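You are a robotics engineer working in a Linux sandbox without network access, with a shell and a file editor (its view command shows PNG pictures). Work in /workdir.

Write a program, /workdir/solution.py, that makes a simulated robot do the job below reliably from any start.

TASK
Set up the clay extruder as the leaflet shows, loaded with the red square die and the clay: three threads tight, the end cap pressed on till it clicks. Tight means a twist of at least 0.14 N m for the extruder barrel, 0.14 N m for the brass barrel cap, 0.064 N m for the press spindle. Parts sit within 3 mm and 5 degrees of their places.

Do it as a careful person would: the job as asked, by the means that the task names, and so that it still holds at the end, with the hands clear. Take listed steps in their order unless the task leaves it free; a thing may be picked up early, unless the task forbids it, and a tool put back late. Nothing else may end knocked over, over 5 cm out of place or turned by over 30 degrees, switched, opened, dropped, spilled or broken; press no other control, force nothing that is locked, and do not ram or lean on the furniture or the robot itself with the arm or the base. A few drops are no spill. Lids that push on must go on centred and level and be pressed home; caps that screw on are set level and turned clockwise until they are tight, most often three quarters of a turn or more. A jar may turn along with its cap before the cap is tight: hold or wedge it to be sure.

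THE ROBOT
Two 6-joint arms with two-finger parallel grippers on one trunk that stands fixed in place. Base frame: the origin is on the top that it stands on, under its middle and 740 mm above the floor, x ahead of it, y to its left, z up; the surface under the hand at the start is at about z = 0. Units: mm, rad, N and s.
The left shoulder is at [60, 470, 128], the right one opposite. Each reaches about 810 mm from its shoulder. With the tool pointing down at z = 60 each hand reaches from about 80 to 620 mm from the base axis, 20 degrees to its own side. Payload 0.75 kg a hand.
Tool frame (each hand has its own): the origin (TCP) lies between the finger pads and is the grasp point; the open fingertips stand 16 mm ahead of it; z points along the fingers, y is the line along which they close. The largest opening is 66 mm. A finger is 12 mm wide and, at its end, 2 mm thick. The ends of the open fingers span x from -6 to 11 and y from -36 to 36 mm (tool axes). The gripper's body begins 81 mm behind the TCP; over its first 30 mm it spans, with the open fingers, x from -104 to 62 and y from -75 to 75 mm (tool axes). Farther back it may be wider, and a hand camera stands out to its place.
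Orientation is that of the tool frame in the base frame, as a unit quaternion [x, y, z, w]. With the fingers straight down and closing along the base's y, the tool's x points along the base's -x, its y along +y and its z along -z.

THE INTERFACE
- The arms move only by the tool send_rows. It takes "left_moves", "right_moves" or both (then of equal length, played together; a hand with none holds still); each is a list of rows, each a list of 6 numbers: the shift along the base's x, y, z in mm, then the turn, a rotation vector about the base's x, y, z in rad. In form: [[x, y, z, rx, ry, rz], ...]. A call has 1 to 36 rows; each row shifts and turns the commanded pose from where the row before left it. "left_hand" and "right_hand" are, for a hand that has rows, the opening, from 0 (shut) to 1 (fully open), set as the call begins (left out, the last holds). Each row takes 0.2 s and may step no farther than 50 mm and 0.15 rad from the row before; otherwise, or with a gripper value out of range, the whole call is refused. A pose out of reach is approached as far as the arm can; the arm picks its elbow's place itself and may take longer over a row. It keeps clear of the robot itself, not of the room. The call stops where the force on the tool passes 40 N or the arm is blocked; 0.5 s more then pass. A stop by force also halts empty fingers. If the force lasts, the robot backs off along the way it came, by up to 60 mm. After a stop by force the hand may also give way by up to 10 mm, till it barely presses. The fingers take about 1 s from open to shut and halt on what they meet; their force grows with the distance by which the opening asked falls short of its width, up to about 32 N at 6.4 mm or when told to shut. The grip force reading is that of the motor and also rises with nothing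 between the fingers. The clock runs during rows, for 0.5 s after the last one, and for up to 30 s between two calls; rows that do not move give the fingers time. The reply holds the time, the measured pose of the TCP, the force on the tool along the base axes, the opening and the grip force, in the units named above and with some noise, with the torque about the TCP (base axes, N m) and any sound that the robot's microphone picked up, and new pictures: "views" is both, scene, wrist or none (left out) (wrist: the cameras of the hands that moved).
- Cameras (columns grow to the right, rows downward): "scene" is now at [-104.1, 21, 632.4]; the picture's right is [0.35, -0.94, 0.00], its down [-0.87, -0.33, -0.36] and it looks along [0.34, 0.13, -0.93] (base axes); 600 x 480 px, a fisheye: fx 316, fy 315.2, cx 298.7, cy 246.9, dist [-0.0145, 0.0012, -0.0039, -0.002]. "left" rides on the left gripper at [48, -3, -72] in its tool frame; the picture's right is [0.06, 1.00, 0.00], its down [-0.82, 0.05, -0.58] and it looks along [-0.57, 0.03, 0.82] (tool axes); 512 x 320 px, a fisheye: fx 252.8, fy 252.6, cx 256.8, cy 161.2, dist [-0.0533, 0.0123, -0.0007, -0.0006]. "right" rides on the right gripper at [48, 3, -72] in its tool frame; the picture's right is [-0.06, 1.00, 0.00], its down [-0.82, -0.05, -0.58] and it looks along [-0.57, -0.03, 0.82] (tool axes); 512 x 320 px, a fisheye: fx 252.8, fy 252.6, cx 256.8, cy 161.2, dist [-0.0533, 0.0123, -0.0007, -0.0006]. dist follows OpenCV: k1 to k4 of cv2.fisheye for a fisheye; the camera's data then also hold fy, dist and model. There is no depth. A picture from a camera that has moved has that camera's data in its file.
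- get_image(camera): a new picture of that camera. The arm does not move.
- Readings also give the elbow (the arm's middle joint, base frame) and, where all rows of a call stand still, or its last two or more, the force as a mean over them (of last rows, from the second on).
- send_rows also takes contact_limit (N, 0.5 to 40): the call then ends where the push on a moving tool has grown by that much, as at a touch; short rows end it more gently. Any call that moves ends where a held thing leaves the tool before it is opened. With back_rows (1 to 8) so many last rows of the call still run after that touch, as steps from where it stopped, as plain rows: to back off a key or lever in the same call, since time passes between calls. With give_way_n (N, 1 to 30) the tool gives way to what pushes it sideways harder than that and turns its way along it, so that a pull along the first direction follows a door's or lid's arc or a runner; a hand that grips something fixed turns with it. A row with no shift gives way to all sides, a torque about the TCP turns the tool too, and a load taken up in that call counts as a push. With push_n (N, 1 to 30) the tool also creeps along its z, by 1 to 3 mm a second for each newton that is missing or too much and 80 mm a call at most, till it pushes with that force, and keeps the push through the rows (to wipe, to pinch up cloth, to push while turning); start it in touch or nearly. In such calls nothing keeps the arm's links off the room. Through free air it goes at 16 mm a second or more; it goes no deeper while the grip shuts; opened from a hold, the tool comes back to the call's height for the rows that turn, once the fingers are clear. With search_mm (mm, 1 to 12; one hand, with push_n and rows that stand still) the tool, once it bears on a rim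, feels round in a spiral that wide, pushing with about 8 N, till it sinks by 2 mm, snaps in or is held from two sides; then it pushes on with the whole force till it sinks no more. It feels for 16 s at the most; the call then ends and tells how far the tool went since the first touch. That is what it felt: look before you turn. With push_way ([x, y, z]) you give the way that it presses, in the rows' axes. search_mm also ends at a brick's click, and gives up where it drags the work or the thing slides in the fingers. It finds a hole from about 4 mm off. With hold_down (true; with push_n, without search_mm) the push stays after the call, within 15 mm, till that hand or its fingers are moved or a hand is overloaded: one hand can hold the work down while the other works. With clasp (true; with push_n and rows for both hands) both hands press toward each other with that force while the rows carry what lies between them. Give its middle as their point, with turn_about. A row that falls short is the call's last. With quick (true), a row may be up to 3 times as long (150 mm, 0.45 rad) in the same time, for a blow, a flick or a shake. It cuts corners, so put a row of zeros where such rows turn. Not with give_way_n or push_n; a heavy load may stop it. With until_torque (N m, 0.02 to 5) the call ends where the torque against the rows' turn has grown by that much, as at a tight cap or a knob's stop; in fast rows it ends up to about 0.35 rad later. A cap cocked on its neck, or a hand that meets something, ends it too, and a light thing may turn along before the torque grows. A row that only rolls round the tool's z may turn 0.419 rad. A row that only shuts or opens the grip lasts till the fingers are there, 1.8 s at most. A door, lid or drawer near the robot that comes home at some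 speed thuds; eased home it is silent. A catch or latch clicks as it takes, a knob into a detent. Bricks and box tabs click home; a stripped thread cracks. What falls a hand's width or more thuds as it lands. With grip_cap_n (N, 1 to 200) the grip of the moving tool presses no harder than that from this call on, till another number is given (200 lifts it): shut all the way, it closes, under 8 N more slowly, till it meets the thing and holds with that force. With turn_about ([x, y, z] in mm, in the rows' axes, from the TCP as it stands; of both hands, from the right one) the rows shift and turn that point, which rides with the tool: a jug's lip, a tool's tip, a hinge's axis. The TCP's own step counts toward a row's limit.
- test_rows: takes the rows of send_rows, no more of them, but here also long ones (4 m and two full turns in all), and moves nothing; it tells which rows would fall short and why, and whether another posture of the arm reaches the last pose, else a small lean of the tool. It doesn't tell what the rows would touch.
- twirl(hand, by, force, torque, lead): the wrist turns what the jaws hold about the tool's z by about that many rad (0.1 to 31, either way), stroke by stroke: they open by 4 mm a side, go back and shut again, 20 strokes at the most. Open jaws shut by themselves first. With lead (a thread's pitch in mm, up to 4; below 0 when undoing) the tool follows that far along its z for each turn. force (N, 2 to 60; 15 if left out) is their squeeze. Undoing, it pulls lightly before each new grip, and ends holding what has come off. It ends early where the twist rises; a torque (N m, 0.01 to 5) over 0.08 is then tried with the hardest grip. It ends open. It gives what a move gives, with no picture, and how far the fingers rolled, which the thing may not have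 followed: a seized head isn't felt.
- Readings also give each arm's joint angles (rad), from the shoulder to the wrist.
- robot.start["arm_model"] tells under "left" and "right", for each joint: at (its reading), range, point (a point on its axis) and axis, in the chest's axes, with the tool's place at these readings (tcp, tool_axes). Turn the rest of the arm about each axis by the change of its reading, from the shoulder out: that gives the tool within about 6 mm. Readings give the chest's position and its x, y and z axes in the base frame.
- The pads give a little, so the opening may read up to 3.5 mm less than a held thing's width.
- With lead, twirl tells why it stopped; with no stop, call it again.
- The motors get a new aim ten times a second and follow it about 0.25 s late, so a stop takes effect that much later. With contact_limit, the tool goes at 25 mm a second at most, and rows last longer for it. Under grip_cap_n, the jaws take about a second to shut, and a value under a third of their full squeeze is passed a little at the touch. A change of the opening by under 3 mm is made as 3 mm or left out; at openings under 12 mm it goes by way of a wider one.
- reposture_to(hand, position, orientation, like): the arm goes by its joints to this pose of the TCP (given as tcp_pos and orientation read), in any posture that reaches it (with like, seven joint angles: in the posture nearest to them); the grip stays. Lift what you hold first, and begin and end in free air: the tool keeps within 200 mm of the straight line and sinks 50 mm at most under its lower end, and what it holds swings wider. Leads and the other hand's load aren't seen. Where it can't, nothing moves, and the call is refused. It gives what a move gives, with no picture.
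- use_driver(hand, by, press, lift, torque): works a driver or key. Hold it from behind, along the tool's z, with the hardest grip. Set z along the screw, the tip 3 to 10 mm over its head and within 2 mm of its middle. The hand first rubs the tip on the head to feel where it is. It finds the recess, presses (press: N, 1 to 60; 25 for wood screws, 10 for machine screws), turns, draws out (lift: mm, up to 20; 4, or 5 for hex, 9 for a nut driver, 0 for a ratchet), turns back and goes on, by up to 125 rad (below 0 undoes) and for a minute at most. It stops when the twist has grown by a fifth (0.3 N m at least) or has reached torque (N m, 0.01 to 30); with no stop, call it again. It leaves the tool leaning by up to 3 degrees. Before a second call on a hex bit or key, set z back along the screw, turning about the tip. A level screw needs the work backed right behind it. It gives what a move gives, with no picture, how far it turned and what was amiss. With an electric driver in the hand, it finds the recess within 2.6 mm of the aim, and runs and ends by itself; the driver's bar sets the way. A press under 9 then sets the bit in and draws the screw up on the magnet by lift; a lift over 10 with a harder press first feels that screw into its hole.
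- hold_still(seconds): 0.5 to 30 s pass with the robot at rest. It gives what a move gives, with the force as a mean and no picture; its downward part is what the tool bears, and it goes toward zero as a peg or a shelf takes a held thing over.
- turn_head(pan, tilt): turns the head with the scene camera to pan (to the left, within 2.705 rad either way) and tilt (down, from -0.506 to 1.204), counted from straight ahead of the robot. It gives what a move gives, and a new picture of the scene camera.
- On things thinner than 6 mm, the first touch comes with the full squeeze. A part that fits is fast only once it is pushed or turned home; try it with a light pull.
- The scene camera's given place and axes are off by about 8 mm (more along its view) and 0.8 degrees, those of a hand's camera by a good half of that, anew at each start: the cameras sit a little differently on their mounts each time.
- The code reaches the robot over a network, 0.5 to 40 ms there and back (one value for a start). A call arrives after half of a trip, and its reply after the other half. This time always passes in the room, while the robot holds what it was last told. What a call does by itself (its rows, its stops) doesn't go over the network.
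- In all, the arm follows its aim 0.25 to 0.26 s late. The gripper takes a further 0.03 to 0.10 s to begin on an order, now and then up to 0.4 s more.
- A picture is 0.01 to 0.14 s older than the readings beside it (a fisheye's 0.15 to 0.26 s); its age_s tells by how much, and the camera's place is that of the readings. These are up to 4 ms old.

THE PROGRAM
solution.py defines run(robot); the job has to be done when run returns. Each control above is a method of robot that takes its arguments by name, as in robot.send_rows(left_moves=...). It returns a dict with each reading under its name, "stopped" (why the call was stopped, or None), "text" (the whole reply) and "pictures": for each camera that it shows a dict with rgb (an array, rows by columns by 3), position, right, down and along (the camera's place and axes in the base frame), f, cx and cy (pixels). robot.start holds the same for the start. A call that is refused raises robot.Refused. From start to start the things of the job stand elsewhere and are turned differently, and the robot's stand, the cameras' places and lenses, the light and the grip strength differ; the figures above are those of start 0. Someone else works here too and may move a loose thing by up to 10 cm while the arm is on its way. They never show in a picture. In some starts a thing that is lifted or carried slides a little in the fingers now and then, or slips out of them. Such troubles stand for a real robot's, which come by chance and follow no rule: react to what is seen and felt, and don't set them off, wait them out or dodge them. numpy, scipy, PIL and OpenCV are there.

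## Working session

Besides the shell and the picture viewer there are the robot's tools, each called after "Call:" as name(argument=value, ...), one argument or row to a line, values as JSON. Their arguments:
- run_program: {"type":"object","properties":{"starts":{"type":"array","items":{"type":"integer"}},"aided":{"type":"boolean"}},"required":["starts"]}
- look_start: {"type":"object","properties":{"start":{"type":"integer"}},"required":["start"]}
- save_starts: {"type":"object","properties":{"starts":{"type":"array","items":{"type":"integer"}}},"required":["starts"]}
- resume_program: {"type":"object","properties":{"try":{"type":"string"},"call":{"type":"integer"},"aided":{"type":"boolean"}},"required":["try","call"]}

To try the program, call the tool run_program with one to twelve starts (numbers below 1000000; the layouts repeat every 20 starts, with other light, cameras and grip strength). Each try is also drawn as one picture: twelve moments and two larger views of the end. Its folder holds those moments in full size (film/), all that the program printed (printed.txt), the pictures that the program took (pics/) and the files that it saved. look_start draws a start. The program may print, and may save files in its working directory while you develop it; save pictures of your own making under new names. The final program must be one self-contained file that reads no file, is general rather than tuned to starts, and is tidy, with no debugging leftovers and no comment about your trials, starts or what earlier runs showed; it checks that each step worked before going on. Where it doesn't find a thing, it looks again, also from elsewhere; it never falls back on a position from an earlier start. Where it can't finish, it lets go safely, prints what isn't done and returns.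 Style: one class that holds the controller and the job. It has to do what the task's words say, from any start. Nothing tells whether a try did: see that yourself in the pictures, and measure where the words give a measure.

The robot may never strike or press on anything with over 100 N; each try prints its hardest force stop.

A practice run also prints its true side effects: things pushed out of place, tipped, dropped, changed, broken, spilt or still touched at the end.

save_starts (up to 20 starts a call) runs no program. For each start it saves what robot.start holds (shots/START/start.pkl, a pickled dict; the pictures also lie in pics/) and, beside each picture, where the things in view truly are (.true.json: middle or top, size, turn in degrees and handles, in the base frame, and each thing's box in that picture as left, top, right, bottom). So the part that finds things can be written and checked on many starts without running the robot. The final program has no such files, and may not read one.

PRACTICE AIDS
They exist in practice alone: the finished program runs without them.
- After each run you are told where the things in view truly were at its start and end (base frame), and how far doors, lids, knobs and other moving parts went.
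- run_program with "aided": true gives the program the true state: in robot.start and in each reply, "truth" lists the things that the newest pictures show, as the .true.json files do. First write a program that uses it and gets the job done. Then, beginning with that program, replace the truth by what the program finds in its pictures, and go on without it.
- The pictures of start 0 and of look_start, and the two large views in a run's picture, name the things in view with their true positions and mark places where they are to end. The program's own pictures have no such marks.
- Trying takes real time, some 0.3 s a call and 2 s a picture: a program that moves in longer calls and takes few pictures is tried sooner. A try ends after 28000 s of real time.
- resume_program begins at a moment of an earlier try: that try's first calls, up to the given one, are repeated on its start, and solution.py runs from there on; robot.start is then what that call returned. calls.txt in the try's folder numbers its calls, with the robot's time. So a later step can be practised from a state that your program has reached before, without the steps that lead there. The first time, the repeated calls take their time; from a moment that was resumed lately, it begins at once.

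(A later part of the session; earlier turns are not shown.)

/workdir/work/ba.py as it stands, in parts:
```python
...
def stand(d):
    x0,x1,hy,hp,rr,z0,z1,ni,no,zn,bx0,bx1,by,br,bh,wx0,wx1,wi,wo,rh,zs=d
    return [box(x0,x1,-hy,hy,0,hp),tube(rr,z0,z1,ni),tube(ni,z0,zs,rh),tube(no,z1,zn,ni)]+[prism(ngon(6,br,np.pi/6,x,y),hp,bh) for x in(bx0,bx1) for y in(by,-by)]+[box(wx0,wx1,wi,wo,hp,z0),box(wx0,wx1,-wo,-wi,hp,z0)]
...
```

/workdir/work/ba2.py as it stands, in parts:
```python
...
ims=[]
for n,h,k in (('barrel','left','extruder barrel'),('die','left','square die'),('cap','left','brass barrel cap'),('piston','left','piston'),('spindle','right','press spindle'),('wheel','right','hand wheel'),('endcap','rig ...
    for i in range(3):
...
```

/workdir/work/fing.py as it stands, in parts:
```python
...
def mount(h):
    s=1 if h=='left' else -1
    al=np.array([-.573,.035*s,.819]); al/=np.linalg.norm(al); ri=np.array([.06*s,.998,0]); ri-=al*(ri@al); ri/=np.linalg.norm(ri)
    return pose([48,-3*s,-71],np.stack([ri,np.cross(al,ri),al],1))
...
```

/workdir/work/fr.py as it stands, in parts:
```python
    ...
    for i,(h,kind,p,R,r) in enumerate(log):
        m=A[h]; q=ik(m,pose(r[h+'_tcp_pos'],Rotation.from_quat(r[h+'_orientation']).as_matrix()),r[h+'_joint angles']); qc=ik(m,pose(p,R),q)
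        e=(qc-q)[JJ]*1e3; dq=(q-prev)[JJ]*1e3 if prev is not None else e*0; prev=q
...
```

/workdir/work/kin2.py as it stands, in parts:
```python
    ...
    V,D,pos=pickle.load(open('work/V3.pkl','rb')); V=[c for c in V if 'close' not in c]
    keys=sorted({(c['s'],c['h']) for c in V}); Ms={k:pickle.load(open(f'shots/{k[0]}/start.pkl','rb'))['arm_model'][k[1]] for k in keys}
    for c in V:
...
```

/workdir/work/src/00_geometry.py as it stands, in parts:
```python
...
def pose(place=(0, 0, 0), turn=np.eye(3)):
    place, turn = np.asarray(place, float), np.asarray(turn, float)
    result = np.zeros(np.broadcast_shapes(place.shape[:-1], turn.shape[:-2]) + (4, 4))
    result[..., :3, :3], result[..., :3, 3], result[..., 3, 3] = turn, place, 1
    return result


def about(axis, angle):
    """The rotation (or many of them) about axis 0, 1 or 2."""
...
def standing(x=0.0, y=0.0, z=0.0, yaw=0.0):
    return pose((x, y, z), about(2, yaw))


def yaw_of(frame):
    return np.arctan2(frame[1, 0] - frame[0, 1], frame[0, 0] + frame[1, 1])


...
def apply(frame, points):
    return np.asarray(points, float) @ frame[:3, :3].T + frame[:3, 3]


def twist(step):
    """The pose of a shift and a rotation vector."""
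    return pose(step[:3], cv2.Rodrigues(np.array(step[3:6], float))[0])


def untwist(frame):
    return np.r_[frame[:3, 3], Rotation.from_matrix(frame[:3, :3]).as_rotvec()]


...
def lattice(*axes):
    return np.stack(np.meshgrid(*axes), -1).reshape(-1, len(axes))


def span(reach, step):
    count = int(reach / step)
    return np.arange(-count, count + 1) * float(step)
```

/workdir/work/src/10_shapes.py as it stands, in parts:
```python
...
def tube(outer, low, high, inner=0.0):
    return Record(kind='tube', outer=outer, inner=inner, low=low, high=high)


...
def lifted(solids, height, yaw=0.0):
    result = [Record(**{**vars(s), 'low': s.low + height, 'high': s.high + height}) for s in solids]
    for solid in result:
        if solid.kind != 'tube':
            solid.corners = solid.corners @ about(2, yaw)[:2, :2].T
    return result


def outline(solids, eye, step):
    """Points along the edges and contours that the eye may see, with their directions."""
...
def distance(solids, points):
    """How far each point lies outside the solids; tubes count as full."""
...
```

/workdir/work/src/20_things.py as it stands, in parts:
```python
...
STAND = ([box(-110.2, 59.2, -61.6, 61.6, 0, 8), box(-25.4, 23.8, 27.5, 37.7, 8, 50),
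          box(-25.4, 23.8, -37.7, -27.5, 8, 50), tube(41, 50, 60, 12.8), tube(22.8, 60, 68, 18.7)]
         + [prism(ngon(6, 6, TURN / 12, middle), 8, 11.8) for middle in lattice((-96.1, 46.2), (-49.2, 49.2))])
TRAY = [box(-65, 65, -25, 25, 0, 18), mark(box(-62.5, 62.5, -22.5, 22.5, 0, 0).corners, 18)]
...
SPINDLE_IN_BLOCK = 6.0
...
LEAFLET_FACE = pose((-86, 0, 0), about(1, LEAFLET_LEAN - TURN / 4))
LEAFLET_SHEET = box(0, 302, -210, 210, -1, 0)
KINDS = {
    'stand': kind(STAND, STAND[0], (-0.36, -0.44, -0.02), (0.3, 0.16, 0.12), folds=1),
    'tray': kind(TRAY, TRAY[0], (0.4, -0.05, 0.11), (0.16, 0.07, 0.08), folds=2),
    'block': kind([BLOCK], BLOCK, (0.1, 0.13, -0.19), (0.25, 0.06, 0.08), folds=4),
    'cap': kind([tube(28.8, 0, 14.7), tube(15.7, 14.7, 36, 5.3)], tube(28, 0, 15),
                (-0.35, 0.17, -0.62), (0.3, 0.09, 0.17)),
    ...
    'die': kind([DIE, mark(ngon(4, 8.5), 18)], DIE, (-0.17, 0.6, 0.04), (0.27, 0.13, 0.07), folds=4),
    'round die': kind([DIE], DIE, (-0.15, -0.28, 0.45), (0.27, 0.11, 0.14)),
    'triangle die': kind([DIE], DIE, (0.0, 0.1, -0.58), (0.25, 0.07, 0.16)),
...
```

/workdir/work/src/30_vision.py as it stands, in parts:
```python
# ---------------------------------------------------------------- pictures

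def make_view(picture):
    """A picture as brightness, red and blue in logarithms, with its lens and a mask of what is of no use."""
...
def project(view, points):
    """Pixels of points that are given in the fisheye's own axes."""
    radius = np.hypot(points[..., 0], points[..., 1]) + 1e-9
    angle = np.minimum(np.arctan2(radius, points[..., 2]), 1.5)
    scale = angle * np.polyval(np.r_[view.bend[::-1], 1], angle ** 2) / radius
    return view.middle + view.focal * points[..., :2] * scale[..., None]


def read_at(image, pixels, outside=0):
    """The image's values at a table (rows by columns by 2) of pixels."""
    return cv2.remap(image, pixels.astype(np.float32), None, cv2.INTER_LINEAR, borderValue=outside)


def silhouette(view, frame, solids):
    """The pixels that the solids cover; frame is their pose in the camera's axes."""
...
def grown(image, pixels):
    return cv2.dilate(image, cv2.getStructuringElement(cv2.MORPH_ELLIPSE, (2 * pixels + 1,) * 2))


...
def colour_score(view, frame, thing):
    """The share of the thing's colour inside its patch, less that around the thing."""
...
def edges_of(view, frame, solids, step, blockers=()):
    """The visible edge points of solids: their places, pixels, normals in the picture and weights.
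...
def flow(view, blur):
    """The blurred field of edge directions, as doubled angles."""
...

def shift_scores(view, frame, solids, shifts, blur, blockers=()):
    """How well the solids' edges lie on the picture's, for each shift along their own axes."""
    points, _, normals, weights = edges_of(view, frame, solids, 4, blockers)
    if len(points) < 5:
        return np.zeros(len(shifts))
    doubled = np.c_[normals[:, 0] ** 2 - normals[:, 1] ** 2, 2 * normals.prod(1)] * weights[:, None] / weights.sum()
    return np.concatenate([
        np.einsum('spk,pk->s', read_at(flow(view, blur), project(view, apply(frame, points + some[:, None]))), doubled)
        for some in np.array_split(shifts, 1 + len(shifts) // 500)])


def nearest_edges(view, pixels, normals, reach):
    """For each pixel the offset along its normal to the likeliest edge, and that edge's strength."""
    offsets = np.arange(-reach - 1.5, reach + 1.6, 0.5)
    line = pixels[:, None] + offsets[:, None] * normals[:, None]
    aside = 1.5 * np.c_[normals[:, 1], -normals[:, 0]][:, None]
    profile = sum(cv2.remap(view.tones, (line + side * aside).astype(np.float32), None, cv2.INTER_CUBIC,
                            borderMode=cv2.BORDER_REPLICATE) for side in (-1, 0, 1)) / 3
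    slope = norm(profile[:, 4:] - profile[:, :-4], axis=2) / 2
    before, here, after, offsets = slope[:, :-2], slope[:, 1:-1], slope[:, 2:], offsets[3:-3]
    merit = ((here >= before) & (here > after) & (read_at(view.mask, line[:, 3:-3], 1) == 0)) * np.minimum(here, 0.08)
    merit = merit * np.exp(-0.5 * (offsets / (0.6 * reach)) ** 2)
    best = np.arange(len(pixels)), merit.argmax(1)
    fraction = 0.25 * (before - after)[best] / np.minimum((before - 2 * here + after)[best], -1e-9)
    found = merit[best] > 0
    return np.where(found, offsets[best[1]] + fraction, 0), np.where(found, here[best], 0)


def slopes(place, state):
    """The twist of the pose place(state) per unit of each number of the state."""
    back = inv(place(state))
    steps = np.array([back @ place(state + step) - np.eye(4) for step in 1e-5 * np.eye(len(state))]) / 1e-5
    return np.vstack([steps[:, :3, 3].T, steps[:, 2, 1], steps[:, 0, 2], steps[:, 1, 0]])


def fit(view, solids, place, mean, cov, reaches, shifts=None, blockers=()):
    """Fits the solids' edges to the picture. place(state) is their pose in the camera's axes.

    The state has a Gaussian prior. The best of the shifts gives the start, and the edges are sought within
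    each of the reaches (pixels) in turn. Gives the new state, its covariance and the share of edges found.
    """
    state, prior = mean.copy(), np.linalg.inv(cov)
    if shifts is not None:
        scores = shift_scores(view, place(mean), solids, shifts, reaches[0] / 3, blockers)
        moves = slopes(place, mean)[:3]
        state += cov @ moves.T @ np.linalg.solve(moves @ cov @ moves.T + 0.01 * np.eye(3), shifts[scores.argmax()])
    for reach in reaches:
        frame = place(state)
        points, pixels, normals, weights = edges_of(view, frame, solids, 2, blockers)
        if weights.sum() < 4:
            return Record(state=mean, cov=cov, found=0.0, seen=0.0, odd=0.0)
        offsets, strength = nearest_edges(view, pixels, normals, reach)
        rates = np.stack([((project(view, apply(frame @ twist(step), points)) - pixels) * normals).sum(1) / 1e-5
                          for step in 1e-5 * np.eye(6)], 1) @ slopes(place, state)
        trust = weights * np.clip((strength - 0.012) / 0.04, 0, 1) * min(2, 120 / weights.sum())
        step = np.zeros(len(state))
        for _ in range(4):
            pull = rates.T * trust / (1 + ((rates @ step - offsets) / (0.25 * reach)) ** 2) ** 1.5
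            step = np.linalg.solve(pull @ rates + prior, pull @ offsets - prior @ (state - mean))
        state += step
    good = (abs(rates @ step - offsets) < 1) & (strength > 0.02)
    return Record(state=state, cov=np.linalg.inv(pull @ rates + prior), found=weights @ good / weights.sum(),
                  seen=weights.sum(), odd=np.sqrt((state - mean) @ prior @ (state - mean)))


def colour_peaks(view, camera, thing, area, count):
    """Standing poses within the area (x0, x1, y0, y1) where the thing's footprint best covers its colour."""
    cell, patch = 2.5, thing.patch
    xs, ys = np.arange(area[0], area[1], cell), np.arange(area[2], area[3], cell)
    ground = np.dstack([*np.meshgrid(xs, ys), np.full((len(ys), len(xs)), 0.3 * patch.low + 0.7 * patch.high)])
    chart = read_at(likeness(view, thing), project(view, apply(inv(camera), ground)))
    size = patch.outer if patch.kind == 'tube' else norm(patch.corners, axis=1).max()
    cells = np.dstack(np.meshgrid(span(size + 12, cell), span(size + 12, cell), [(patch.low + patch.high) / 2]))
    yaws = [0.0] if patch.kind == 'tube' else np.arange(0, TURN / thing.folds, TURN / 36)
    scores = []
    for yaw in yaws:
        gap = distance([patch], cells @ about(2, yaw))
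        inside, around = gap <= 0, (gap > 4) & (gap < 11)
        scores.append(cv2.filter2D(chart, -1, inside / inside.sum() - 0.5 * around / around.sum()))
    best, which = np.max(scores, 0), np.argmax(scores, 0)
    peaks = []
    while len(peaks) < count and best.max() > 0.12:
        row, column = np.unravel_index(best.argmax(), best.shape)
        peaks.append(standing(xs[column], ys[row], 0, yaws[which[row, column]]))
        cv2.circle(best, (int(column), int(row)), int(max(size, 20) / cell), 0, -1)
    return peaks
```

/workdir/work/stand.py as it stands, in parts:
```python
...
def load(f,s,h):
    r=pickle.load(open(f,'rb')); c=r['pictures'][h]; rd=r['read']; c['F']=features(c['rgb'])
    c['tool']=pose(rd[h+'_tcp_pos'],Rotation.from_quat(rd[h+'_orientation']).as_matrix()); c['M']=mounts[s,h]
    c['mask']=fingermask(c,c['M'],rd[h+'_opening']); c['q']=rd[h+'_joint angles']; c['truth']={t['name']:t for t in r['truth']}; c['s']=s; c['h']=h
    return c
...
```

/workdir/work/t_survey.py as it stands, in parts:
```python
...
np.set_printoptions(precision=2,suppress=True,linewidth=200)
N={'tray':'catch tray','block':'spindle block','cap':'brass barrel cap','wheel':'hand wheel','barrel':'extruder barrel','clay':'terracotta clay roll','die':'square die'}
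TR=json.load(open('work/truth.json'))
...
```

```bash
cd /workdir/work/src
python3 - <<'E'
import re
s=open('30_vision.py').read()
a=s.index('def shift_scores'); b=s.index('def nearest_edges')
s=s[:a]+'''def shift_scores(view, frame, solids, shifts, blur, blockers=()):
    """How well the solids' edges lie on the picture's, for each shift along their own axes."""
    points, _, normals, weights = edges_of(view, frame, solids, 4, blockers)
    if len(points) < 5:
        return np.zeros(len(shifts))
    doubled = np.c_[normals[:, 0] ** 2 - normals[:, 1] ** 2, 2 * normals.prod(1)] * weights[:, None] / weights.sum()
    return np.concatenate([
        np.einsum('spk,pk->s', read_at(flow(view, blur), project(view, apply(frame, points + some[:, None]))), doubled)
        for some in np.array_split(shifts, 1 + len(shifts) // 500)])


def best_shift(view, frame, solids, cov, blur, blockers):
    """The shift, among those that the covariance allows, which lays the edges best on the picture's."""
    eye = inv(frame)[:3, 3]
    step = 1.2 * blur * max(norm(eye), 60) / view.focal[0]
    axes = np.linalg.svd(eye[None])[2]
    reaches = 3 * np.sqrt(np.diag(axes @ cov @ axes.T))
    shifts = lattice(span(reaches[0], 2.5 * step), span(reaches[1], step), span(reaches[2], step)) @ axes
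    unlikely = np.einsum('si,ij,sj->s', shifts, np.linalg.inv(cov + step ** 2 / 4 * np.eye(3)), shifts)
    shifts, unlikely = shifts[unlikely < 10], unlikely[unlikely < 10]
    return shifts[(shift_scores(view, frame, solids, shifts, blur, blockers) * (1 - 0.015 * unlikely)).argmax()], step


'''+s[b:]
s=s.replace('def fit(view, solids, place, mean, cov, reaches, shifts=None, blockers=()):','def fit(view, solids, place, mean, cov, reaches, blockers=()):')
s=s.replace('''    The state has a Gaussian prior. The best of the shifts gives the start, and the edges are sought within
    each of the reaches (pixels) in turn. Gives the new state, its covariance and the share of edges found.''','''    The state has a Gaussian prior. After a coarse search the edges are sought within each of the reaches
    (pixels) in turn. Gives the new state, its covariance, the share of edges found, how much was seen and
    how odd the state is by the prior.''')
a=s.index("    state, prior = mean.copy()"); b=s.index("    for reach in reaches:")
s=s[:a]+'''    prior, moves = np.linalg.inv(cov), slopes(place, mean)[:3]
    spread = moves @ cov @ moves.T
    shift, coarseness = best_shift(view, place(mean), solids, spread, reaches[0] / 3, blockers)
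    state = mean + cov @ moves.T @ np.linalg.solve(spread + coarseness ** 2 / 12 * np.eye(3), shift)
'''+s[b:]
s=s.replace("    yaws = [0.0] if patch.kind == 'tube' else np.arange(0, TURN / thing.folds, TURN / 36)\n","    yaws = [0.0] if patch.kind == 'tube' else span(min(np.pi / thing.folds, TURN / 4), TURN / 36)\n")
open('30_vision.py','w').write(s)
E
cat > 40_arm.py <<'E'
# ---------------------------------------------------------------- the arms

UPPER_ARM, FOREARM, HAND = 306.0, 300.0, 200.0
LINK_TO_TOOL = about(1, TURN / 4)
DOWN = about(1, np.pi)
JOINT_RANGE = np.array([[-2.9, 0.2, -2.7, -1.3, 0.35, -2.9], [2.9, 2.2, -0.36, 1.3, 2.1, 2.9]])
FULL_OPENING = 66.0
PINCH = np.array([2.5, 0.0, 10.0])
STILL = [0.0] * 6

# Straight edges of a finger in tool axes, y from its inner face: start, end and number of points.
FINGER_EDGES = [((7.77, 0.40, 17.21), (0.89, 0.12, 16.38), 6), ((-1.40, 0.29, 13.87), (-25.03, 6.99, -53.56), 30),
                ((9.56, 1.18, 15.81), (16.96, 18.34, -22.02), 24), ((8.59, 4.27, -28.0), (11.18, 5.85, -42.09), 10),
                ((12.45, 6.10, -44.36), (20.41, 7.02, -52.84), 8)]
FINGER_OUTLINE = np.array([(9.25, 0.46, 17.39), (-0.59, 0.06, 16.2), (-27.74, 7.76, -61.31), (-27.74, 60, -61.31),
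                           (33, 60, -45), (30, 20, -45), (19.53, 24.3, -35.16)])

# Balls (x, y, z, radius) that fill a finger, the rest of the hand and the camera post.
FINGER_BALLS = np.array([(0.5, 1.3, 15.5, 1.3), (4.5, 1.3, 15.5, 1.3), (8.3, 1.3, 15.8, 1.3), (0, 3, 8, 3),
                         (8, 3, 8, 3), (-2, 5.5, -3, 5), (8, 5.5, -3, 5), (-5, 10, -18, 8), (8, 10, -18, 8),
                         (-9, 15, -37, 11), (9, 15, -37, 11), (-14, 20, -60, 15), (12, 20, -60, 15)])
HAND_BALLS = np.array([(x, y, -103, 24) for x in (-12, 12) for y in (-55, -28, 0, 28, 55)]
                      + [(52, 0, -80, 18), (-50, 0, -115, 32), (-80, 0, -120, 34), (0, 0, -150, 45), (0, 0, -200, 45)])
POST_BALLS = np.linspace((0, 0, 90, 35), (-150, 0, 540, 35), 20)


def forward(shoulder, joints):
    """The tool's pose and the elbow's place for one posture or many."""
    turn = about(2, joints[..., 0]) @ about(1, -joints[..., 1])
    elbow = shoulder + UPPER_ARM * turn[..., 0]
    turn = turn @ about(1, -joints[..., 2])
    wrist = elbow + FOREARM * turn[..., 0]
    turn = turn @ about(0, joints[..., 3]) @ about(1, joints[..., 4]) @ about(0, joints[..., 5])
    return pose(wrist + HAND * turn[..., 0], turn @ LINK_TO_TOOL), elbow


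def inverse(shoulder, tools):
    """The postures for tool poses; out of reach, the arm is given as stretched."""
    wrist = tools[..., :3, 3] - HAND * tools[..., :3, 2] - shoulder
    bend = np.arccos(np.clip(((wrist ** 2).sum(-1) - UPPER_ARM ** 2 - FOREARM ** 2) / (2 * UPPER_ARM * FOREARM), -1, 1))
    swing = np.arctan2(wrist[..., 1], wrist[..., 0])
    rise = (np.arctan2(wrist[..., 2], norm(wrist[..., :2], axis=-1))
            + np.arctan2(FOREARM * np.sin(bend), UPPER_ARM + FOREARM * np.cos(bend)))
    rest = about(1, rise - bend) @ about(2, -swing) @ tools[..., :3, :3] @ LINK_TO_TOOL.T
    return np.stack([swing, rise, -bend, np.arctan2(rest[..., 1, 0], -rest[..., 2, 0]),
                     np.arccos(np.clip(rest[..., 0, 0], -1, 1)), np.arctan2(rest[..., 0, 1], rest[..., 0, 2])], -1)


def within_range(joints, margin=0.0):
    return ((joints > JOINT_RANGE[0] + margin) & (joints < JOINT_RANGE[1] - margin)).all(-1)


def awkwardness(joints):
    """What a posture costs: a stretched elbow and a twisted wrist are avoided."""
    cost = (4 * np.maximum(joints[..., 2] + 0.75, 0) + 0.5 * joints[..., 3] ** 2 + 0.12 * joints[..., 5] ** 2
            + np.maximum(abs(joints[..., 5]) - 2.3, 0))
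    return np.where(within_range(joints, 0.04), cost, np.inf)


def friction(joints):
    """By how much the command has to lead each joint before it moves."""
    reach = UPPER_ARM * np.cos(joints[1]) + FOREARM * np.cos(joints[1] + joints[2])
    return np.array([2.0, 0.021 * reach, 5.5, 2.2, 2.4, 2.0]) / 1000


def pointing(azimuth, tilt):
    """The tool's turn with the camera behind it as seen along the azimuth and the fingers tilted ahead."""
    return about(2, azimuth) @ about(1, -np.asarray(tilt)) @ DOWN


def both_fingers(points, opening):
    one = np.array(points, float)
    one[:, 1] += opening / 2
    other = one.copy()
    other[:, 1] *= -1
    return np.vstack([one, other])


def finger_edges(opening):
    points = np.vstack([np.linspace(*edge) for edge in FINGER_EDGES])
    ways = np.vstack([np.tile(np.subtract(end, start), (count, 1)) for start, end, count in FINGER_EDGES])
    return both_fingers(points, opening), both_fingers(ways / norm(ways, axis=1)[:, None], 0)


def finger_mask(view, mount, opening):
    image = np.zeros_like(view.mask)
    rim = np.vstack(np.linspace(FINGER_OUTLINE, np.roll(FINGER_OUTLINE, -1, 0), 8, axis=1))
    for finger in np.split(both_fingers(rim, opening), 2):
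        cv2.fillPoly(image, [project(view, apply(inv(mount), finger)).round().astype(np.int32)], 1)
    return grown(image, 3)


def nominal_mount(side):
    """The hand camera's pose in tool axes as drawn; side is 1 on the left and -1 on the right."""
    along = np.array([-0.573, 0.035 * side, 0.819])
    right = np.array([0.06 * side, 0.998, 0.0])
    right -= along * (right @ along)
    turn = np.c_[right, np.cross(along, right), along]
    return pose((48, -3 * side, -71), turn / norm(turn, axis=0))


E
cat > 50_motion.py <<'E'
# ---------------------------------------------------------------- the controller and the job

class ExtruderJob:
    """Controller and job. A step that goes wrong raises RuntimeError and is tried afresh."""

    def __init__(self, robot):
        self.robot = robot
        self.reply = robot.start
        self.arms = [self.new_arm('left', 1), self.new_arm('right', -1)]
        self.head = Record(state=np.zeros(6), cov=np.diag([5, 5, 9, 0.01, 0.01, 0.01]) ** 2, table=None)
        self.stand = None
        self.leaflet = None
        self.places = {}
        self.fitted = {}

    def new_arm(self, name, side):
        """An arm's state holds its joints' offsets, its shoulder's shift and a small local error of the tool."""
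        shoulder = np.add(self.reply['chest position'], self.reply['arm_model'][name]['point'][1])
        doubt = np.r_[0.025, 0.02, 0.02, 0.05, 0.05, 0.05, 12, 12, 1, LOCAL_ERROR]
        arm = Record(name=name, side=side, shoulder=shoulder, mount=nominal_mount(side), table=None,
                     state=np.zeros(15), cov=np.diag(doubt ** 2), way=np.zeros(6), bias=np.zeros(6),
                     held=None, grip=None)
        arm.seen_from = self.posture(arm)
        return arm

    # -------- where the arm is

    def posture(self, arm):
        turn = Rotation.from_quat(self.reply[arm.name + '_orientation']).as_matrix()
        return inverse(arm.shoulder, pose(self.reply[arm.name + '_tcp_pos'], turn))

    def opening(self, arm):
        return self.reply[arm.name + '_opening']

    def tool(self, arm, joints=None, state=None):
        """The tool's true pose for postures as they are read."""
        joints = self.posture(arm) if joints is None else joints
        state = arm.state if state is None else state
        return forward(arm.shoulder + state[6:9], joints + state[:6])[0] @ twist(state[9:])

    def postures(self, arm, tools):
        """The postures, as they are read, for true poses of the tool."""
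        return inverse(arm.shoulder + arm.state[6:9], tools @ inv(twist(arm.state[9:]))) - arm.state[:6]

    def balls(self, arm, joints, opening, load=None):
        """Middles (postures by balls by 3) and radii of balls that fill the arm and the balls of its load."""
        joints = np.atleast_2d(joints)
        tools, elbows = forward(arm.shoulder + arm.state[6:9], joints + arm.state[:6])
        hand = np.vstack([both_fingers(FINGER_BALLS, opening), HAND_BALLS] + ([] if load is None else [load]))
        wrists = tools[:, :3, 3] - HAND * tools[:, :3, 2]
        links = np.hstack([np.linspace(arm.shoulder, elbows, 8, axis=1)[:, 2:], np.linspace(elbows, wrists, 8, axis=1)])
        middles = hand[:, :3] @ tools[:, :3, :3].swapaxes(1, 2) + tools[:, None, :3, 3]
        return np.hstack([middles, links]), np.r_[hand[:, 3], np.full(links.shape[1], 38)]

    # -------- what is in the way

    def stack(self, fitted=None):
        """The solids of the stand and of the parts on its axis."""
        fitted = self.fitted if fitted is None else fitted
        return STAND + [solid for name, seat in fitted.items() if name != 'tray'
                        for solid in lifted(KINDS[name].solids, seat[2, 3], yaw_of(seat))]

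    def things(self, skip=(), fitted=None):
        """Solids and pose of the extruder and of all that stands on the table."""
        fitted = self.fitted if fitted is None else fitted
        found = [(KINDS[name].solids, where) for name, where in self.places.items() if name not in skip]
        if self.stand is not None and 'stand' not in skip:
            found.append((self.stack(fitted), self.stand))
            if 'tray' in fitted:
                found.append((TRAY, self.stand @ fitted['tray']))
        return found

    def obstacles(self, arm, skip=(), fitted=None):
        other = self.arms[arm is self.arms[0]]
        found = self.things(skip, fitted) + [([tube(105, -20, 400)], pose(self.tool(other)[:3, 3]))]
        found += [([tube(100, 0, 120)], standing(*each.shoulder[:2])) for each in self.arms if each is other]
        found += [([tube(52, 0, 100)], pose()), ([tube(35, 0, 560)], pose((0, 0, 90), about(1, -0.32)))]
        if self.leaflet is not None:
            found += [([LEAFLET_SHEET], self.leaflet @ LEAFLET_FACE), ([box(0, 96, -210, 210, 0, 150)], self.leaflet)]
        return found

    def clearance(self, arm, joints, opening, obstacles, load=None):
        """For each posture the least gap between the arm and the obstacles."""
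        middles, radii = self.balls(arm, joints, opening, load)
        gaps = [distance(solids, apply(inv(where), middles)) - radii for solids, where in obstacles]
        return np.min(gaps, axis=(0, 2))

    def load(self, arm):
        """Balls in tool axes that outline the held part."""
        if arm.held is None:
            return None
        points = outline(KINDS[arm.held].solids, UP, 16)[0]
        return np.c_[apply(arm.grip, points), np.zeros(len(points))]

    # -------- moving

    def send(self, arm, rows, **options):
        rows = [[float(value) for value in row] for row in rows]
        self.reply = self.robot.send_rows(**{arm.name + '_moves': rows}, **options)
        return self.reply['stopped']

    def follow(self, arm, path, **options):
        """Moves through the postures. The command leads each joint by its friction and its last known sag."""
        last = self.posture(arm)
        aim = last + arm.bias + arm.way * friction(last)
        before, rows = forward(arm.shoulder, aim)[0], []
        for joints in path:
            moving = abs(joints - last) > 0.0007
            arm.way, last = np.where(moving, np.sign(joints - last), arm.way), np.where(moving, joints, last)
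            aim = last + arm.bias + arm.way * friction(last)
            after = forward(arm.shoulder, aim)[0]
            step = untwist(pose(after[:3, 3] - before[:3, 3], after[:3, :3] @ before[:3, :3].T))
            count = 1 + int(max(norm(step[:3]) / 48, norm(step[3:]) / 0.145))
            rows += [step / count] * count
            before = after
        rows.append(STILL)
        for first in range(0, len(rows), 36):
            stopped = self.send(arm, rows[first:first + 36], **options)
            if stopped:
                arm.way = np.zeros(6)
                return stopped
        now = self.posture(arm)
        arm.bias = np.clip(aim - now - arm.way * friction(now), -0.04, 0.04)
        return None

    def glide(self, arm, path):
        """Follows a path that is meant to be free."""
        stopped = self.follow(arm, path)
        if stopped:
            raise RuntimeError(f'the {arm.name} arm was stopped: {stopped}')

    def line(self, arm, goal, pace):
        """The postures of a straight way to the goal in steps of so many mm."""
        start = self.tool(arm)
        way = untwist(inv(start) @ goal)
        count = 1 + int(max(norm(way[:3]) / pace, norm(way[3:]) / 0.1))
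        path = self.postures(arm, np.array([start @ twist(way * (i + 1) / count) for i in range(count)]))
        if not within_range(path, -0.1).all():
            raise RuntimeError(f'the {arm.name} arm cannot reach along its way')
        return path

    def rise(self, arm, height, pace=12):
        """Lifts the hand straight up, as far of the height as it reaches."""
        tools = pose(np.outer(np.linspace(0, height, 1 + int(np.ceil(height / pace)))[1:], UP)) @ self.tool(arm)
        path = self.postures(arm, tools)
        self.glide(arm, path[np.cumprod(within_range(path, -0.08)) > 0])

    def settle(self, arm, goal, point=PINCH, tolerance=0.5):
        """Brings a point of the tool to where the goal has it. Small errors are left to the wrist's joints."""
        weights = np.r_[1, 1, 0.4, 50, 50, 50]
        for _ in range(8):
            joints = self.posture(arm)
            now = self.tool(arm, joints) @ pose(point)
            error = weights * np.r_[apply(goal, point) - now[:3, 3], untwist(goal @ inv(now))[3:]]
            if norm(error[:3]) < tolerance and norm(error[3:]) < 1.5 * tolerance:
                break
            rates = slopes(lambda some: self.tool(arm, some) @ pose(point), joints)
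            rates = weights[:, None] * np.vstack([now[:3, :3] @ rates[:3], now[:3, :3] @ rates[3:]])
            chosen, step = [0, 1, 2, 3, 4, 5], np.zeros(6)
            for joint, least in ((None, 0), (1, 0.003), (2, 0.003), (0, 0.002)):
                if joint is not None and abs(step[joint]) < least:
                    chosen.remove(joint)
                step = np.zeros(6)
                step[chosen] = np.linalg.lstsq(rates[:, chosen], error, rcond=None)[0]
            self.glide(arm, [joints + step])

    def leg(self, arm, start, end, pace):
        """Postures from start to end, by the joints, about so many mm apart."""
        rough = self.tool(arm, np.linspace(start, end, 6))
        length = norm(np.diff(rough[:, :3, 3], axis=0), axis=1).sum()
        turn = abs(end - start)[[0, 3, 5]].sum()
        return np.linspace(start, end, 2 + int(max(length, 200 * turn) / pace))[1:]

    def travel(self, arm, goal):
        """Goes to a posture by the shortest way that keeps well clear of everything."""
        start, load, opening = self.posture(arm), self.load(arm), self.opening(arm)
        obstacles = self.obstacles(arm) + [([box(-2000, 2000, -2000, 2000, -100, 0)], pose())]
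        ends = self.tool(arm, np.array([start, goal]))
        end_gaps = self.clearance(arm, [start, goal], opening, obstacles, load)

        def shortfall(first, last):
            path = self.leg(arm, first, last, 20)
            apart = norm(self.tool(arm, path)[:, None, :3, 3] - ends[:, :3, 3], axis=2)
            wanted = np.minimum(30, (end_gaps - 3 + 0.25 * apart).min(1))
            return max(0, (wanted - self.clearance(arm, path, opening, obstacles, load)).max())

        def detours(joints, tool):
            inward = np.r_[arm.shoulder[:2] - tool[:2, 3], 0]
            moves = lattice((0, 35, 80, 130, 190, 250), (0, 70, 140, 220))[1:] @ [UP, inward / norm(inward)]
            vias = self.postures(arm, pose(moves) @ tool)
            return [(joints, 0)] + [(via, shortfall(joints, via)) for via in vias[within_range(vias)]]

        def length(way):
            return norm(np.diff(self.tool(arm, np.array(way))[:, :3, 3], axis=0), axis=1).sum()

        best, least = [start, goal], shortfall(start, goal)
        if least > 0:
            outward, homeward = detours(start, ends[0]), detours(goal, ends[1])
            options = [([start, first, last, goal], max(a, b)) for first, a in outward for last, b in homeward]
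            for way, short in sorted(options, key=lambda option: length(option[0])):
                if short < least:
                    short = max(short, shortfall(way[1], way[2]))
                    if short < least:
                        best, least = way, short
        if least > 15:
            raise RuntimeError(f'the {arm.name} arm has no free way')
        self.glide(arm, np.vstack([self.leg(arm, a, b, 28) for a, b in zip(best, best[1:])]))

    def park(self, arm):
        goal = self.postures(arm, pose((300, 400 * arm.side, 240), pointing(-0.3 * arm.side, 0)))
        if abs(goal - self.posture(arm)).max() > 0.15:
            self.travel(arm, goal)

    def set_fingers(self, arm, opening, **options):
        options[arm.name + '_hand'] = float(np.clip(opening / FULL_OPENING, 0, 1))
        self.send(arm, [STILL], **options)

E
sed -i 's/^STILL = \[0.0\] \* 6/STILL = [0.0] * 6\nLOCAL_ERROR = np.array([0.7, 0.7, 0.7, 0.005, 0.005, 0.005])/; /^POST_BALLS/d; s/fill a finger, the rest of the hand and the camera post/fill a finger and the rest of the hand/' 40_arm.py
cat > 60_seeing.py <<'E'
    # -------- seeing

    def hand_view(self, arm):
        """A picture by the hand's camera, with the fingers masked."""
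        view = self.bare_view(arm)
        joints = self.posture(arm)
        keep = np.r_[np.ones(9), np.full(6, np.exp(-norm(joints - arm.seen_from) / 0.6))]
        arm.state, arm.seen_from = keep * arm.state, joints
        arm.cov = np.outer(keep, keep) * arm.cov + np.diag((1.01 - keep ** 2) * np.r_[np.zeros(9), LOCAL_ERROR] ** 2)
        view.eye, view.camera = arm, lambda state: self.tool(arm, joints, state) @ arm.mount
        view.mask |= finger_mask(view, arm.mount, self.opening(arm))
        return self.with_table(view)

    def bare_view(self, arm):
        self.send(arm, [STILL], views='wrist')
        return make_view(self.reply['pictures'][arm.name])

    def head_view(self, pan=0.0):
        """A picture by the head's camera, with the robot's own body masked."""
        self.reply = self.robot.turn_head(pan=pan, tilt=1.2)
        view = make_view(self.robot.get_image(camera='scene')['pictures']['scene'])
        view.eye, view.camera = self.head, lambda state: view.given @ twist(state)
        back = inv(view.camera(self.head.state))
        for arm in self.arms:
            middles, radii = self.balls(arm, self.posture(arm), self.opening(arm))
            middles = apply(back, middles[0])
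            sizes = view.focal[0] * (radii + 8) / norm(middles, axis=1)
            for pixel, size in zip(project(view, middles), sizes):
                cv2.circle(view.mask, (int(pixel[0]), int(pixel[1])), int(size), 1, -1)
            view.mask |= silhouette(view, back @ standing(*arm.shoulder[:2]), [tube(100, 0, 60)])
        view.mask |= silhouette(view, back, [tube(45, 0, 80)])
        return self.with_table(view)

    def with_table(self, view):
        """Adds the table's colour, which is taken from a camera's first picture."""
        if view.eye.table is None:
            ground = lattice(np.arange(100, 460, 8), np.arange(-440, 440, 8), [0])
            pixels = project(view, apply(inv(view.camera(view.eye.state)), ground))[None]
            view.eye.table = np.median(read_at(view.tones, pixels)[read_at(view.mask, pixels, 1) == 0], 0)
        view.table = view.eye.table
        return view

    def register(self, view, solids, where, doubt, reaches, others=()):
        """Fits solids at about a pose, and the camera's own state with them. The doubt is that of the pose."""
        size, back = len(view.eye.state), inv(view.camera(view.eye.state))

        def place(state):
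            return inv(view.camera(state[:size])) @ where @ twist(state[size:])

        cov = np.diag(np.r_[np.zeros(size), doubt] ** 2)
        cov[:size, :size] = view.eye.cov
        near = [(some, back @ at) for some, at in others if norm((at - where)[:3, 3]) < 220]
        result = fit(view, solids, place, np.r_[view.eye.state, np.zeros(6)], cov, reaches, near)
        result.pose, result.frame = where @ twist(result.state[size:]), place(result.state)
        return result

    @staticmethod
    def learn(view, result):
        """Keeps what a good fit tells about the camera."""
        size = len(view.eye.state)
        view.eye.state, view.eye.cov = result.state[:size], result.cov[:size, :size]

    def fit_mount(self, arm):
        """Finds how the hand's camera sits, from the fingers' edges at three openings."""
        state, cov = np.zeros(6), np.diag([3, 3, 5, 0.005, 0.005, 0.005]) ** 2
        for opening in (40, 20, FULL_OPENING):
            self.set_fingers(arm, opening)
            view = self.bare_view(arm)
            result = fit(view, finger_edges(self.opening(arm)), lambda some: inv(nominal_mount(arm.side) @ twist(some)),
                         state, cov, (7, 4, 3, 2))
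            if result.found > 0.6:
                state, cov = result.state, result.cov
        arm.mount = nominal_mount(arm.side) @ twist(state)

    def sight_stand(self, view, reaches=(5, 3, 2, 2)):
        """Corrects the camera's state by the extruder as it stands. Tells whether that was seen."""
        others = self.things(skip=('stand',)) + ([(TRAY, self.stand @ self.fitted['tray'])] if self.fitted else [])
        result = self.register(view, self.stack(), self.stand, EXACT, reaches, others)
        if result.found > 0.45:
            self.learn(view, result)
        return result.found > 0.45

    def viewpoints(self, arm, target, distances):
        """Postures well clear of everything from which the hand's camera looks at a point, best first."""
        toward = np.arctan2(*(target - arm.shoulder)[1::-1])
        options = lattice(toward + span(1.6, 0.4), (0, 0.25, 0.5), distances)
        cameras = pose(target, pointing(options[:, 0], options[:, 1]) @ arm.mount[:3, :3] @ about(0, 0.2))
        joints = self.postures(arm, cameras @ pose(np.outer(-options[:, 2], UP)) @ inv(arm.mount))
        cost = awkwardness(joints) + options[:, 2] / 100
        cost[self.clearance(arm, joints, FULL_OPENING, self.obstacles(arm)) < 45] = np.inf
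        return joints[np.argsort(cost)[:np.isfinite(cost).sum()]]

    def calibrate(self, arm):
        """Learns the arm's errors from the stand, seen from postures that differ as much as can be."""
        used, seen = [], 0
        while seen < 4:
            options = self.viewpoints(arm, apply(self.stand, (-15, 0, 35)), (190, 240, 290))
            if len(used) == 8 or not len(options):
                raise RuntimeError(f'the {arm.name} hand does not see the stand')
            novelty = np.min([norm(options - old, axis=1) for old in used], 0) if used else np.zeros(len(options))
            used.append(options[np.argmax(novelty - np.linspace(0, 0.5, len(options)))])
            self.travel(arm, used[-1])
            seen += self.sight_stand(self.hand_view(arm), (9, 7, 5, 3, 2, 2))

    def rate(self, view, name, where, doubt):
        """Fits a thing that stands at about a pose, and scores its edges and its colour."""
        thing = KINDS[name]
        turn = 0.1 if thing.folds else 1e-4
        result = self.register(view, thing.solids, where, (doubt, doubt, 0.2, 0.002, 0.002, turn), (4, 3, 2, 2),
                               self.things(skip=(name,)))
        result.colour = colour_score(view, result.frame, thing)
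        result.score = result.found + 0.6 * result.colour if result.colour > 0.2 else 0.0
        return result

    def seek(self, view, name, area=TABLE_AREA):
        """The best fit of a kind of thing within an area, or None."""
        peaks = colour_peaks(view, view.camera(view.eye.state), KINDS[name], area, 4)
        best = max((self.rate(view, name, peak, 4) for peak in peaks), key=lambda result: result.score, default=None)
        return best if best and best.score > 0.75 else None

    def find_leaflet(self, view):
        """Finds the leaflet as the largest white patch and masks it, for it shows pictures of the parts."""
        camera = view.camera(self.head.state)
        if self.leaflet is None:
            white = (view.tones[..., 0] > view.table[0] + 0.25) & (view.mask == 0)
            _, labels, stats, _ = cv2.connectedComponentsWithStats(white.astype(np.uint8))
            paper = np.zeros_like(view.mask)
            cv2.fillConvexPoly(paper, cv2.convexHull(cv2.findNonZero(
                (labels == 1 + stats[1:, cv2.CC_STAT_AREA].argmax()).astype(np.uint8))), 1)
            sheet = apply(LEAFLET_FACE, lattice(np.linspace(-60, 360, 29), np.linspace(-270, 270, 37), [0]))
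            inside = distance([LEAFLET_SHEET], apply(inv(LEAFLET_FACE), sheet)) < 0.1
            best = np.array([600.0, 0.0, 0.0])
            for steps in ((32, 60, 0.12), (8, 12, 0.03), (2, 3, 0.01)):
                options = best + lattice(*(span(5 * step, step) for step in steps))
                points = np.array([apply(inv(camera) @ standing(x, y, 0, yaw), sheet) for x, y, yaw in options])
                best = options[(read_at(paper, project(view, points)) @ (2.0 * inside - 1)).argmax()]
            self.leaflet = standing(best[0], best[1], 0, best[2])
        view.mask |= grown(silhouette(view, inv(camera) @ self.leaflet @ LEAFLET_FACE, [LEAFLET_SHEET]), 3)

    def survey(self):
        """Finds the stand and all that stands on the table with the head's camera."""
        for arm in self.arms:
            self.park(arm)
        wanted = [name for name in KINDS if name not in ('stand', 'spindle', *self.fitted)]
        before, self.places = self.places, {}
        for pan in (0.0, 0.6, -0.6):
            view = self.head_view(pan)
            self.find_leaflet(view)
            if self.stand is None:
                result = self.seek(view, 'stand')
                if result is None:
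                    continue
                self.stand = standing(*result.pose[:2, 3], 0, yaw_of(result.pose))
            self.sight_stand(view, (3, 2, 2))
            for solids, where in self.things():
                view.mask |= silhouette(view, inv(view.camera(self.head.state)) @ where, solids)
            for name in wanted:
                result = None if name in self.places else self.seek(view, name)
                if result:
                    self.places[name] = standing(*result.pose[:2, 3], 0, yaw_of(result.pose))
                    view.mask |= silhouette(view, result.frame, KINDS[name].solids)
            if len(self.places) == len(wanted):
                break
        if 'block' in self.places and 'spindle' not in self.fitted:
            self.places['spindle'] = self.places['block'] @ standing(z=SPINDLE_IN_BLOCK)

E
cat >> 20_things.py <<'E'
TABLE_AREA = (-130, 620, -580, 580)
EXACT = (0.15, 0.15, 0.15, 0.001, 0.001, 0.001)


E
cat > /workdir/work/build.sh <<'E'
#!/bin/bash
cat /workdir/work/src/*.py > /workdir/work/job.py
E
chmod +x /workdir/work/build.sh
cat > /workdir/work/dev.py <<'E'
import sys,os,pickle,time,traceback,json
sys.path.insert(0,'/workdir/work')
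import numpy as np, cv2
import job
from job import *
np.set_printoptions(precision=1,suppress=True,linewidth=220)
TN={'tray':'catch tray','block':'spindle block','cap':'brass barrel cap','wheel':'hand wheel','barrel':'extruder barrel','clay':'terracotta clay roll','die':'square die','spindle':'press spindle'}
LOG=open('log.txt','a')
def log(*a):
    print(f'[{P.n}]',*a,file=LOG,flush=True)
class P:
    n=0
class Proxy:
    def __init__(s,r): s.r=r; s.start=r.start; s.Refused=r.Refused; s.truth={}; s.pic=None
    def __getattr__(s,k):
        f=getattr(s.r,k)
        def g(**kw):
            rep=f(**kw); P.n+=1
            for t in rep.get('truth') or []: s.truth[t['name']]=t
            for c in (rep.get('pictures') or {}).values(): s.pic=c
            if rep.get('stopped'): log('STOP',k,rep['stopped'])
            for line in rep['text'].split('\n'):
                if 'sound' in line.lower() or 'hear' in line.lower(): log('SOUND',line)
            return rep
        return g
def overlay(view,items,name,scale=2):
    im=cv2.resize((255*(view.rgb[:,:,::-1]/255.)**.75).astype(np.uint8),None,fx=scale,fy=scale,interpolation=cv2.INTER_CUBIC)
    for frame,solids in items:
        try: px=edges_of(view,frame,solids,1.2)[1]
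        except Exception: continue
        for u,v in (px+.5)*scale:
            if 0<=u<im.shape[1] and 0<=v<im.shape[0]: im[int(v),int(u)]=(255,0,255)
    cv2.imwrite(name,im,[cv2.IMWRITE_JPEG_QUALITY,88])
_mv=job.make_view
def mv(p):
    v=_mv(p); v.rgb=p['rgb']; v.n=P.n; v.k=0; return v
job.make_view=mv
_fit=job.fit
SAVE=[True]
def fit2(view,solids,place,mean,cov,reaches,blockers=()):
    r=_fit(view,solids,place,mean,cov,reaches,blockers)
    if view.rgb.shape[1]==512:
        view.k+=1; who=sys._getframe(1).f_code.co_name
        if who=='register': who=sys._getframe(2).f_code.co_name
        d=untwist(inv(place(mean))@place(r.state))
        log(f' fit {view.n}_{view.k} {who} found {r.found:.2f} seen {r.seen:.0f} odd {r.odd:.1f} moved',d[:3],np.degrees(d[3:]))
        if SAVE[0]: overlay(view,[(place(r.state),solids)],f'o{view.n:04d}_{view.k}.jpg')
    return r
job.fit=fit2
class Dev(ExtruderJob):
    def tr(s,name):
        t=s.robot.truth.get(TN.get(name,name)); return t and (t['centre'],t['yaw'],t['tilt'],t['foot_top_z'])
    def ft(s,arm):
        r=s.reply; n=arm.name
        return f"F{np.array(r.get(n+'_mean force',r[n+'_ft_force']))} T{np.round(r[n+'_wrist_torque'],2).tolist()} open {r[n+'_opening']} grip {r[n+'_finger_force']}"
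    def follow(s,arm,path,**k):
        q0=s.posture(arm); out=super().follow(arm,path,**k)
        if len(path):
            q=s.posture(arm); e=s.tool(arm)[:3,3]-s.tool(arm,path[-1])[:3,3]
            log('  go',arm.name[0],sys._getframe(2).f_code.co_name,len(path),'at',s.tool(arm)[:3,3],'err',e,'dq',1000*(q-path[-1]),'bias',1000*arm.bias,np.round(q,2).tolist())
        return out
    def mark(s,label):
        d={k:v for k,v in s.__dict__.items() if k not in('robot','reply')}
        pickle.dump((P.n,d),open(f'ck_{label}.pkl','wb')); log('CHECKPOINT',label)
    def restore(s,folder,label):
        P.n,d=pickle.load(open(f'/workdir/runs/{folder}/ck_{label}.pkl','rb')); s.__dict__.update(d)
    def report(s):
        off=None; t=s.tr('round die')
        if t and s.stand is not None:
            S=standing(t[0][0]+100,t[0][1]-200); M=S@inv(s.stand); log('stand',s.stand[:2,3],np.degrees(yaw_of(s.stand)).round(1),'true',S[:2,3],'leaflet',s.leaflet[:2,3],np.degrees(yaw_of(s.leaflet)).round(),s.tr('leaflet'))
            log(' errs',' '.join(f'{n}:{(M@w)[:2,3]-s.tr(n)[0][:2]}' for n,w in s.places.items() if s.tr(n)))
def guard(f):
    try: f()
    except Exception:
        log(traceback.format_exc()); print('EXC',traceback.format_exc()[-400:])
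E
cat > /workdir/solution.py <<'E'
import sys; sys.path.insert(0,'/workdir/work')
from dev import *
def run(robot):
    j=Dev(Proxy(robot))
    def go():
        j.survey(); j.report()
        for a in j.arms:
            j.fit_mount(a); log('mount',untwist(inv(nominal_mount(a.side))@a.mount)*[1,1,1,57,57,57])
            j.calibrate(a); log('state',np.degrees(a.state[:6]),a.state[6:9],'sd',np.degrees(np.sqrt(np.diag(a.cov))[:6]))
            j.park(a)
        j.mark('cal')
    guard(go)
E
/workdir/work/build.sh; cd /workdir/work; python3 -c "
from job import *
q=np.array([.3,1,-1.2,.2,1.3,-.4]); print(inverse(np.zeros(3),forward(np.zeros(3),q)[0]), LINK_TO_TOOL.round(), DOWN.round())
import pickle
class R: start=pickle.load(open('../shots/0/start.pkl','rb'))
j=ExtruderJob(R); print(j.posture(j.arms[0]),R.start['left_joint angles'])
"
```

```text
[ 0.3  1.  -1.2  0.2  1.3 -0.4] [[ 0.  0.  1.]
 [ 0.  1.  0.]
 [-1.  0.  0.]] [[-1.  0.  0.]
 [ 0.  1.  0.]
 [-0.  0. -1.]]
[-8.77016289e-01  1.25842286e+00 -1.19609081e+00  1.55586824e-03
  1.64746654e+00 -8.72908244e-01] [0.878, 0.117, 0.0, 1.389, 0.0, 1.649, 0.873]
```

Call:
run_program(
  starts=[0],
  aided=true,
)

```text
start 0: the program ran to its end; ended at 80 s after 34 calls; force stops 0; side effects: none; picture: runs/010_start0/film.png
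truly, at the start (base frame, mm): catch tray middle [354.0, 218.0, 9.0], turned -155.0 degrees; square die middle [488.0, 328.0, 9.0], turned -71.0 degrees; terracotta clay roll middle [33.0, 147.0, 25.0], turned 127.0 degrees; piston middle [124.0, 51.0, 16.0], turned -53.0 degrees; hand wheel middle [221.0, -119.0, 7.0], turned -129.0 degrees; extruder barrel middle [344.0, 399.0, 44.0], turned 6.0 degrees; brass barrel cap middle [275.0, 95.0, 18.0], turned 75.0 degrees; press spindle middle [322.0, -168.0, 51.0], turned -82.0 degrees; end cap middle [205.0, -241.0, 8.0], turned 87.0 degrees; spindle block middle [322.0, -168.0, 16.0], turned -82.0 degrees; round die middle [250.0, 180.0, 9.0], turned -90.0 degrees; triangle die middle [250.0, 320.0, 9.0], turned -90.0 degrees; leaflet middle [610.0, 28.0, 133.0], turned -93.0 degrees
truly, at the end (base frame, mm): catch tray middle [354.0, 218.0, 9.0], turned -155.0 degrees; square die middle [488.0, 328.0, 9.0], turned -71.0 degrees; terracotta clay roll middle [33.0, 147.0, 25.0], turned 127.0 degrees; piston middle [124.0, 51.0, 16.0], turned -53.0 degrees; hand wheel middle [221.0, -119.0, 7.0], turned -129.0 degrees; extruder barrel middle [344.0, 399.0, 44.0], turned 6.0 degrees; brass barrel cap middle [275.0, 95.0, 18.0], turned 75.0 degrees; press spindle middle [322.0, -168.0, 51.0], turned -82.0 degrees; end cap middle [205.0, -241.0, 8.0], turned 87.0 degrees; triangle die middle [250.0, 320.0, 9.0], turned -90.0 degrees; round die middle [250.0, 180.0, 9.0], turned -90.0 degrees; spindle block middle [322.0, -168.0, 16.0], turned -82.0 degrees
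```

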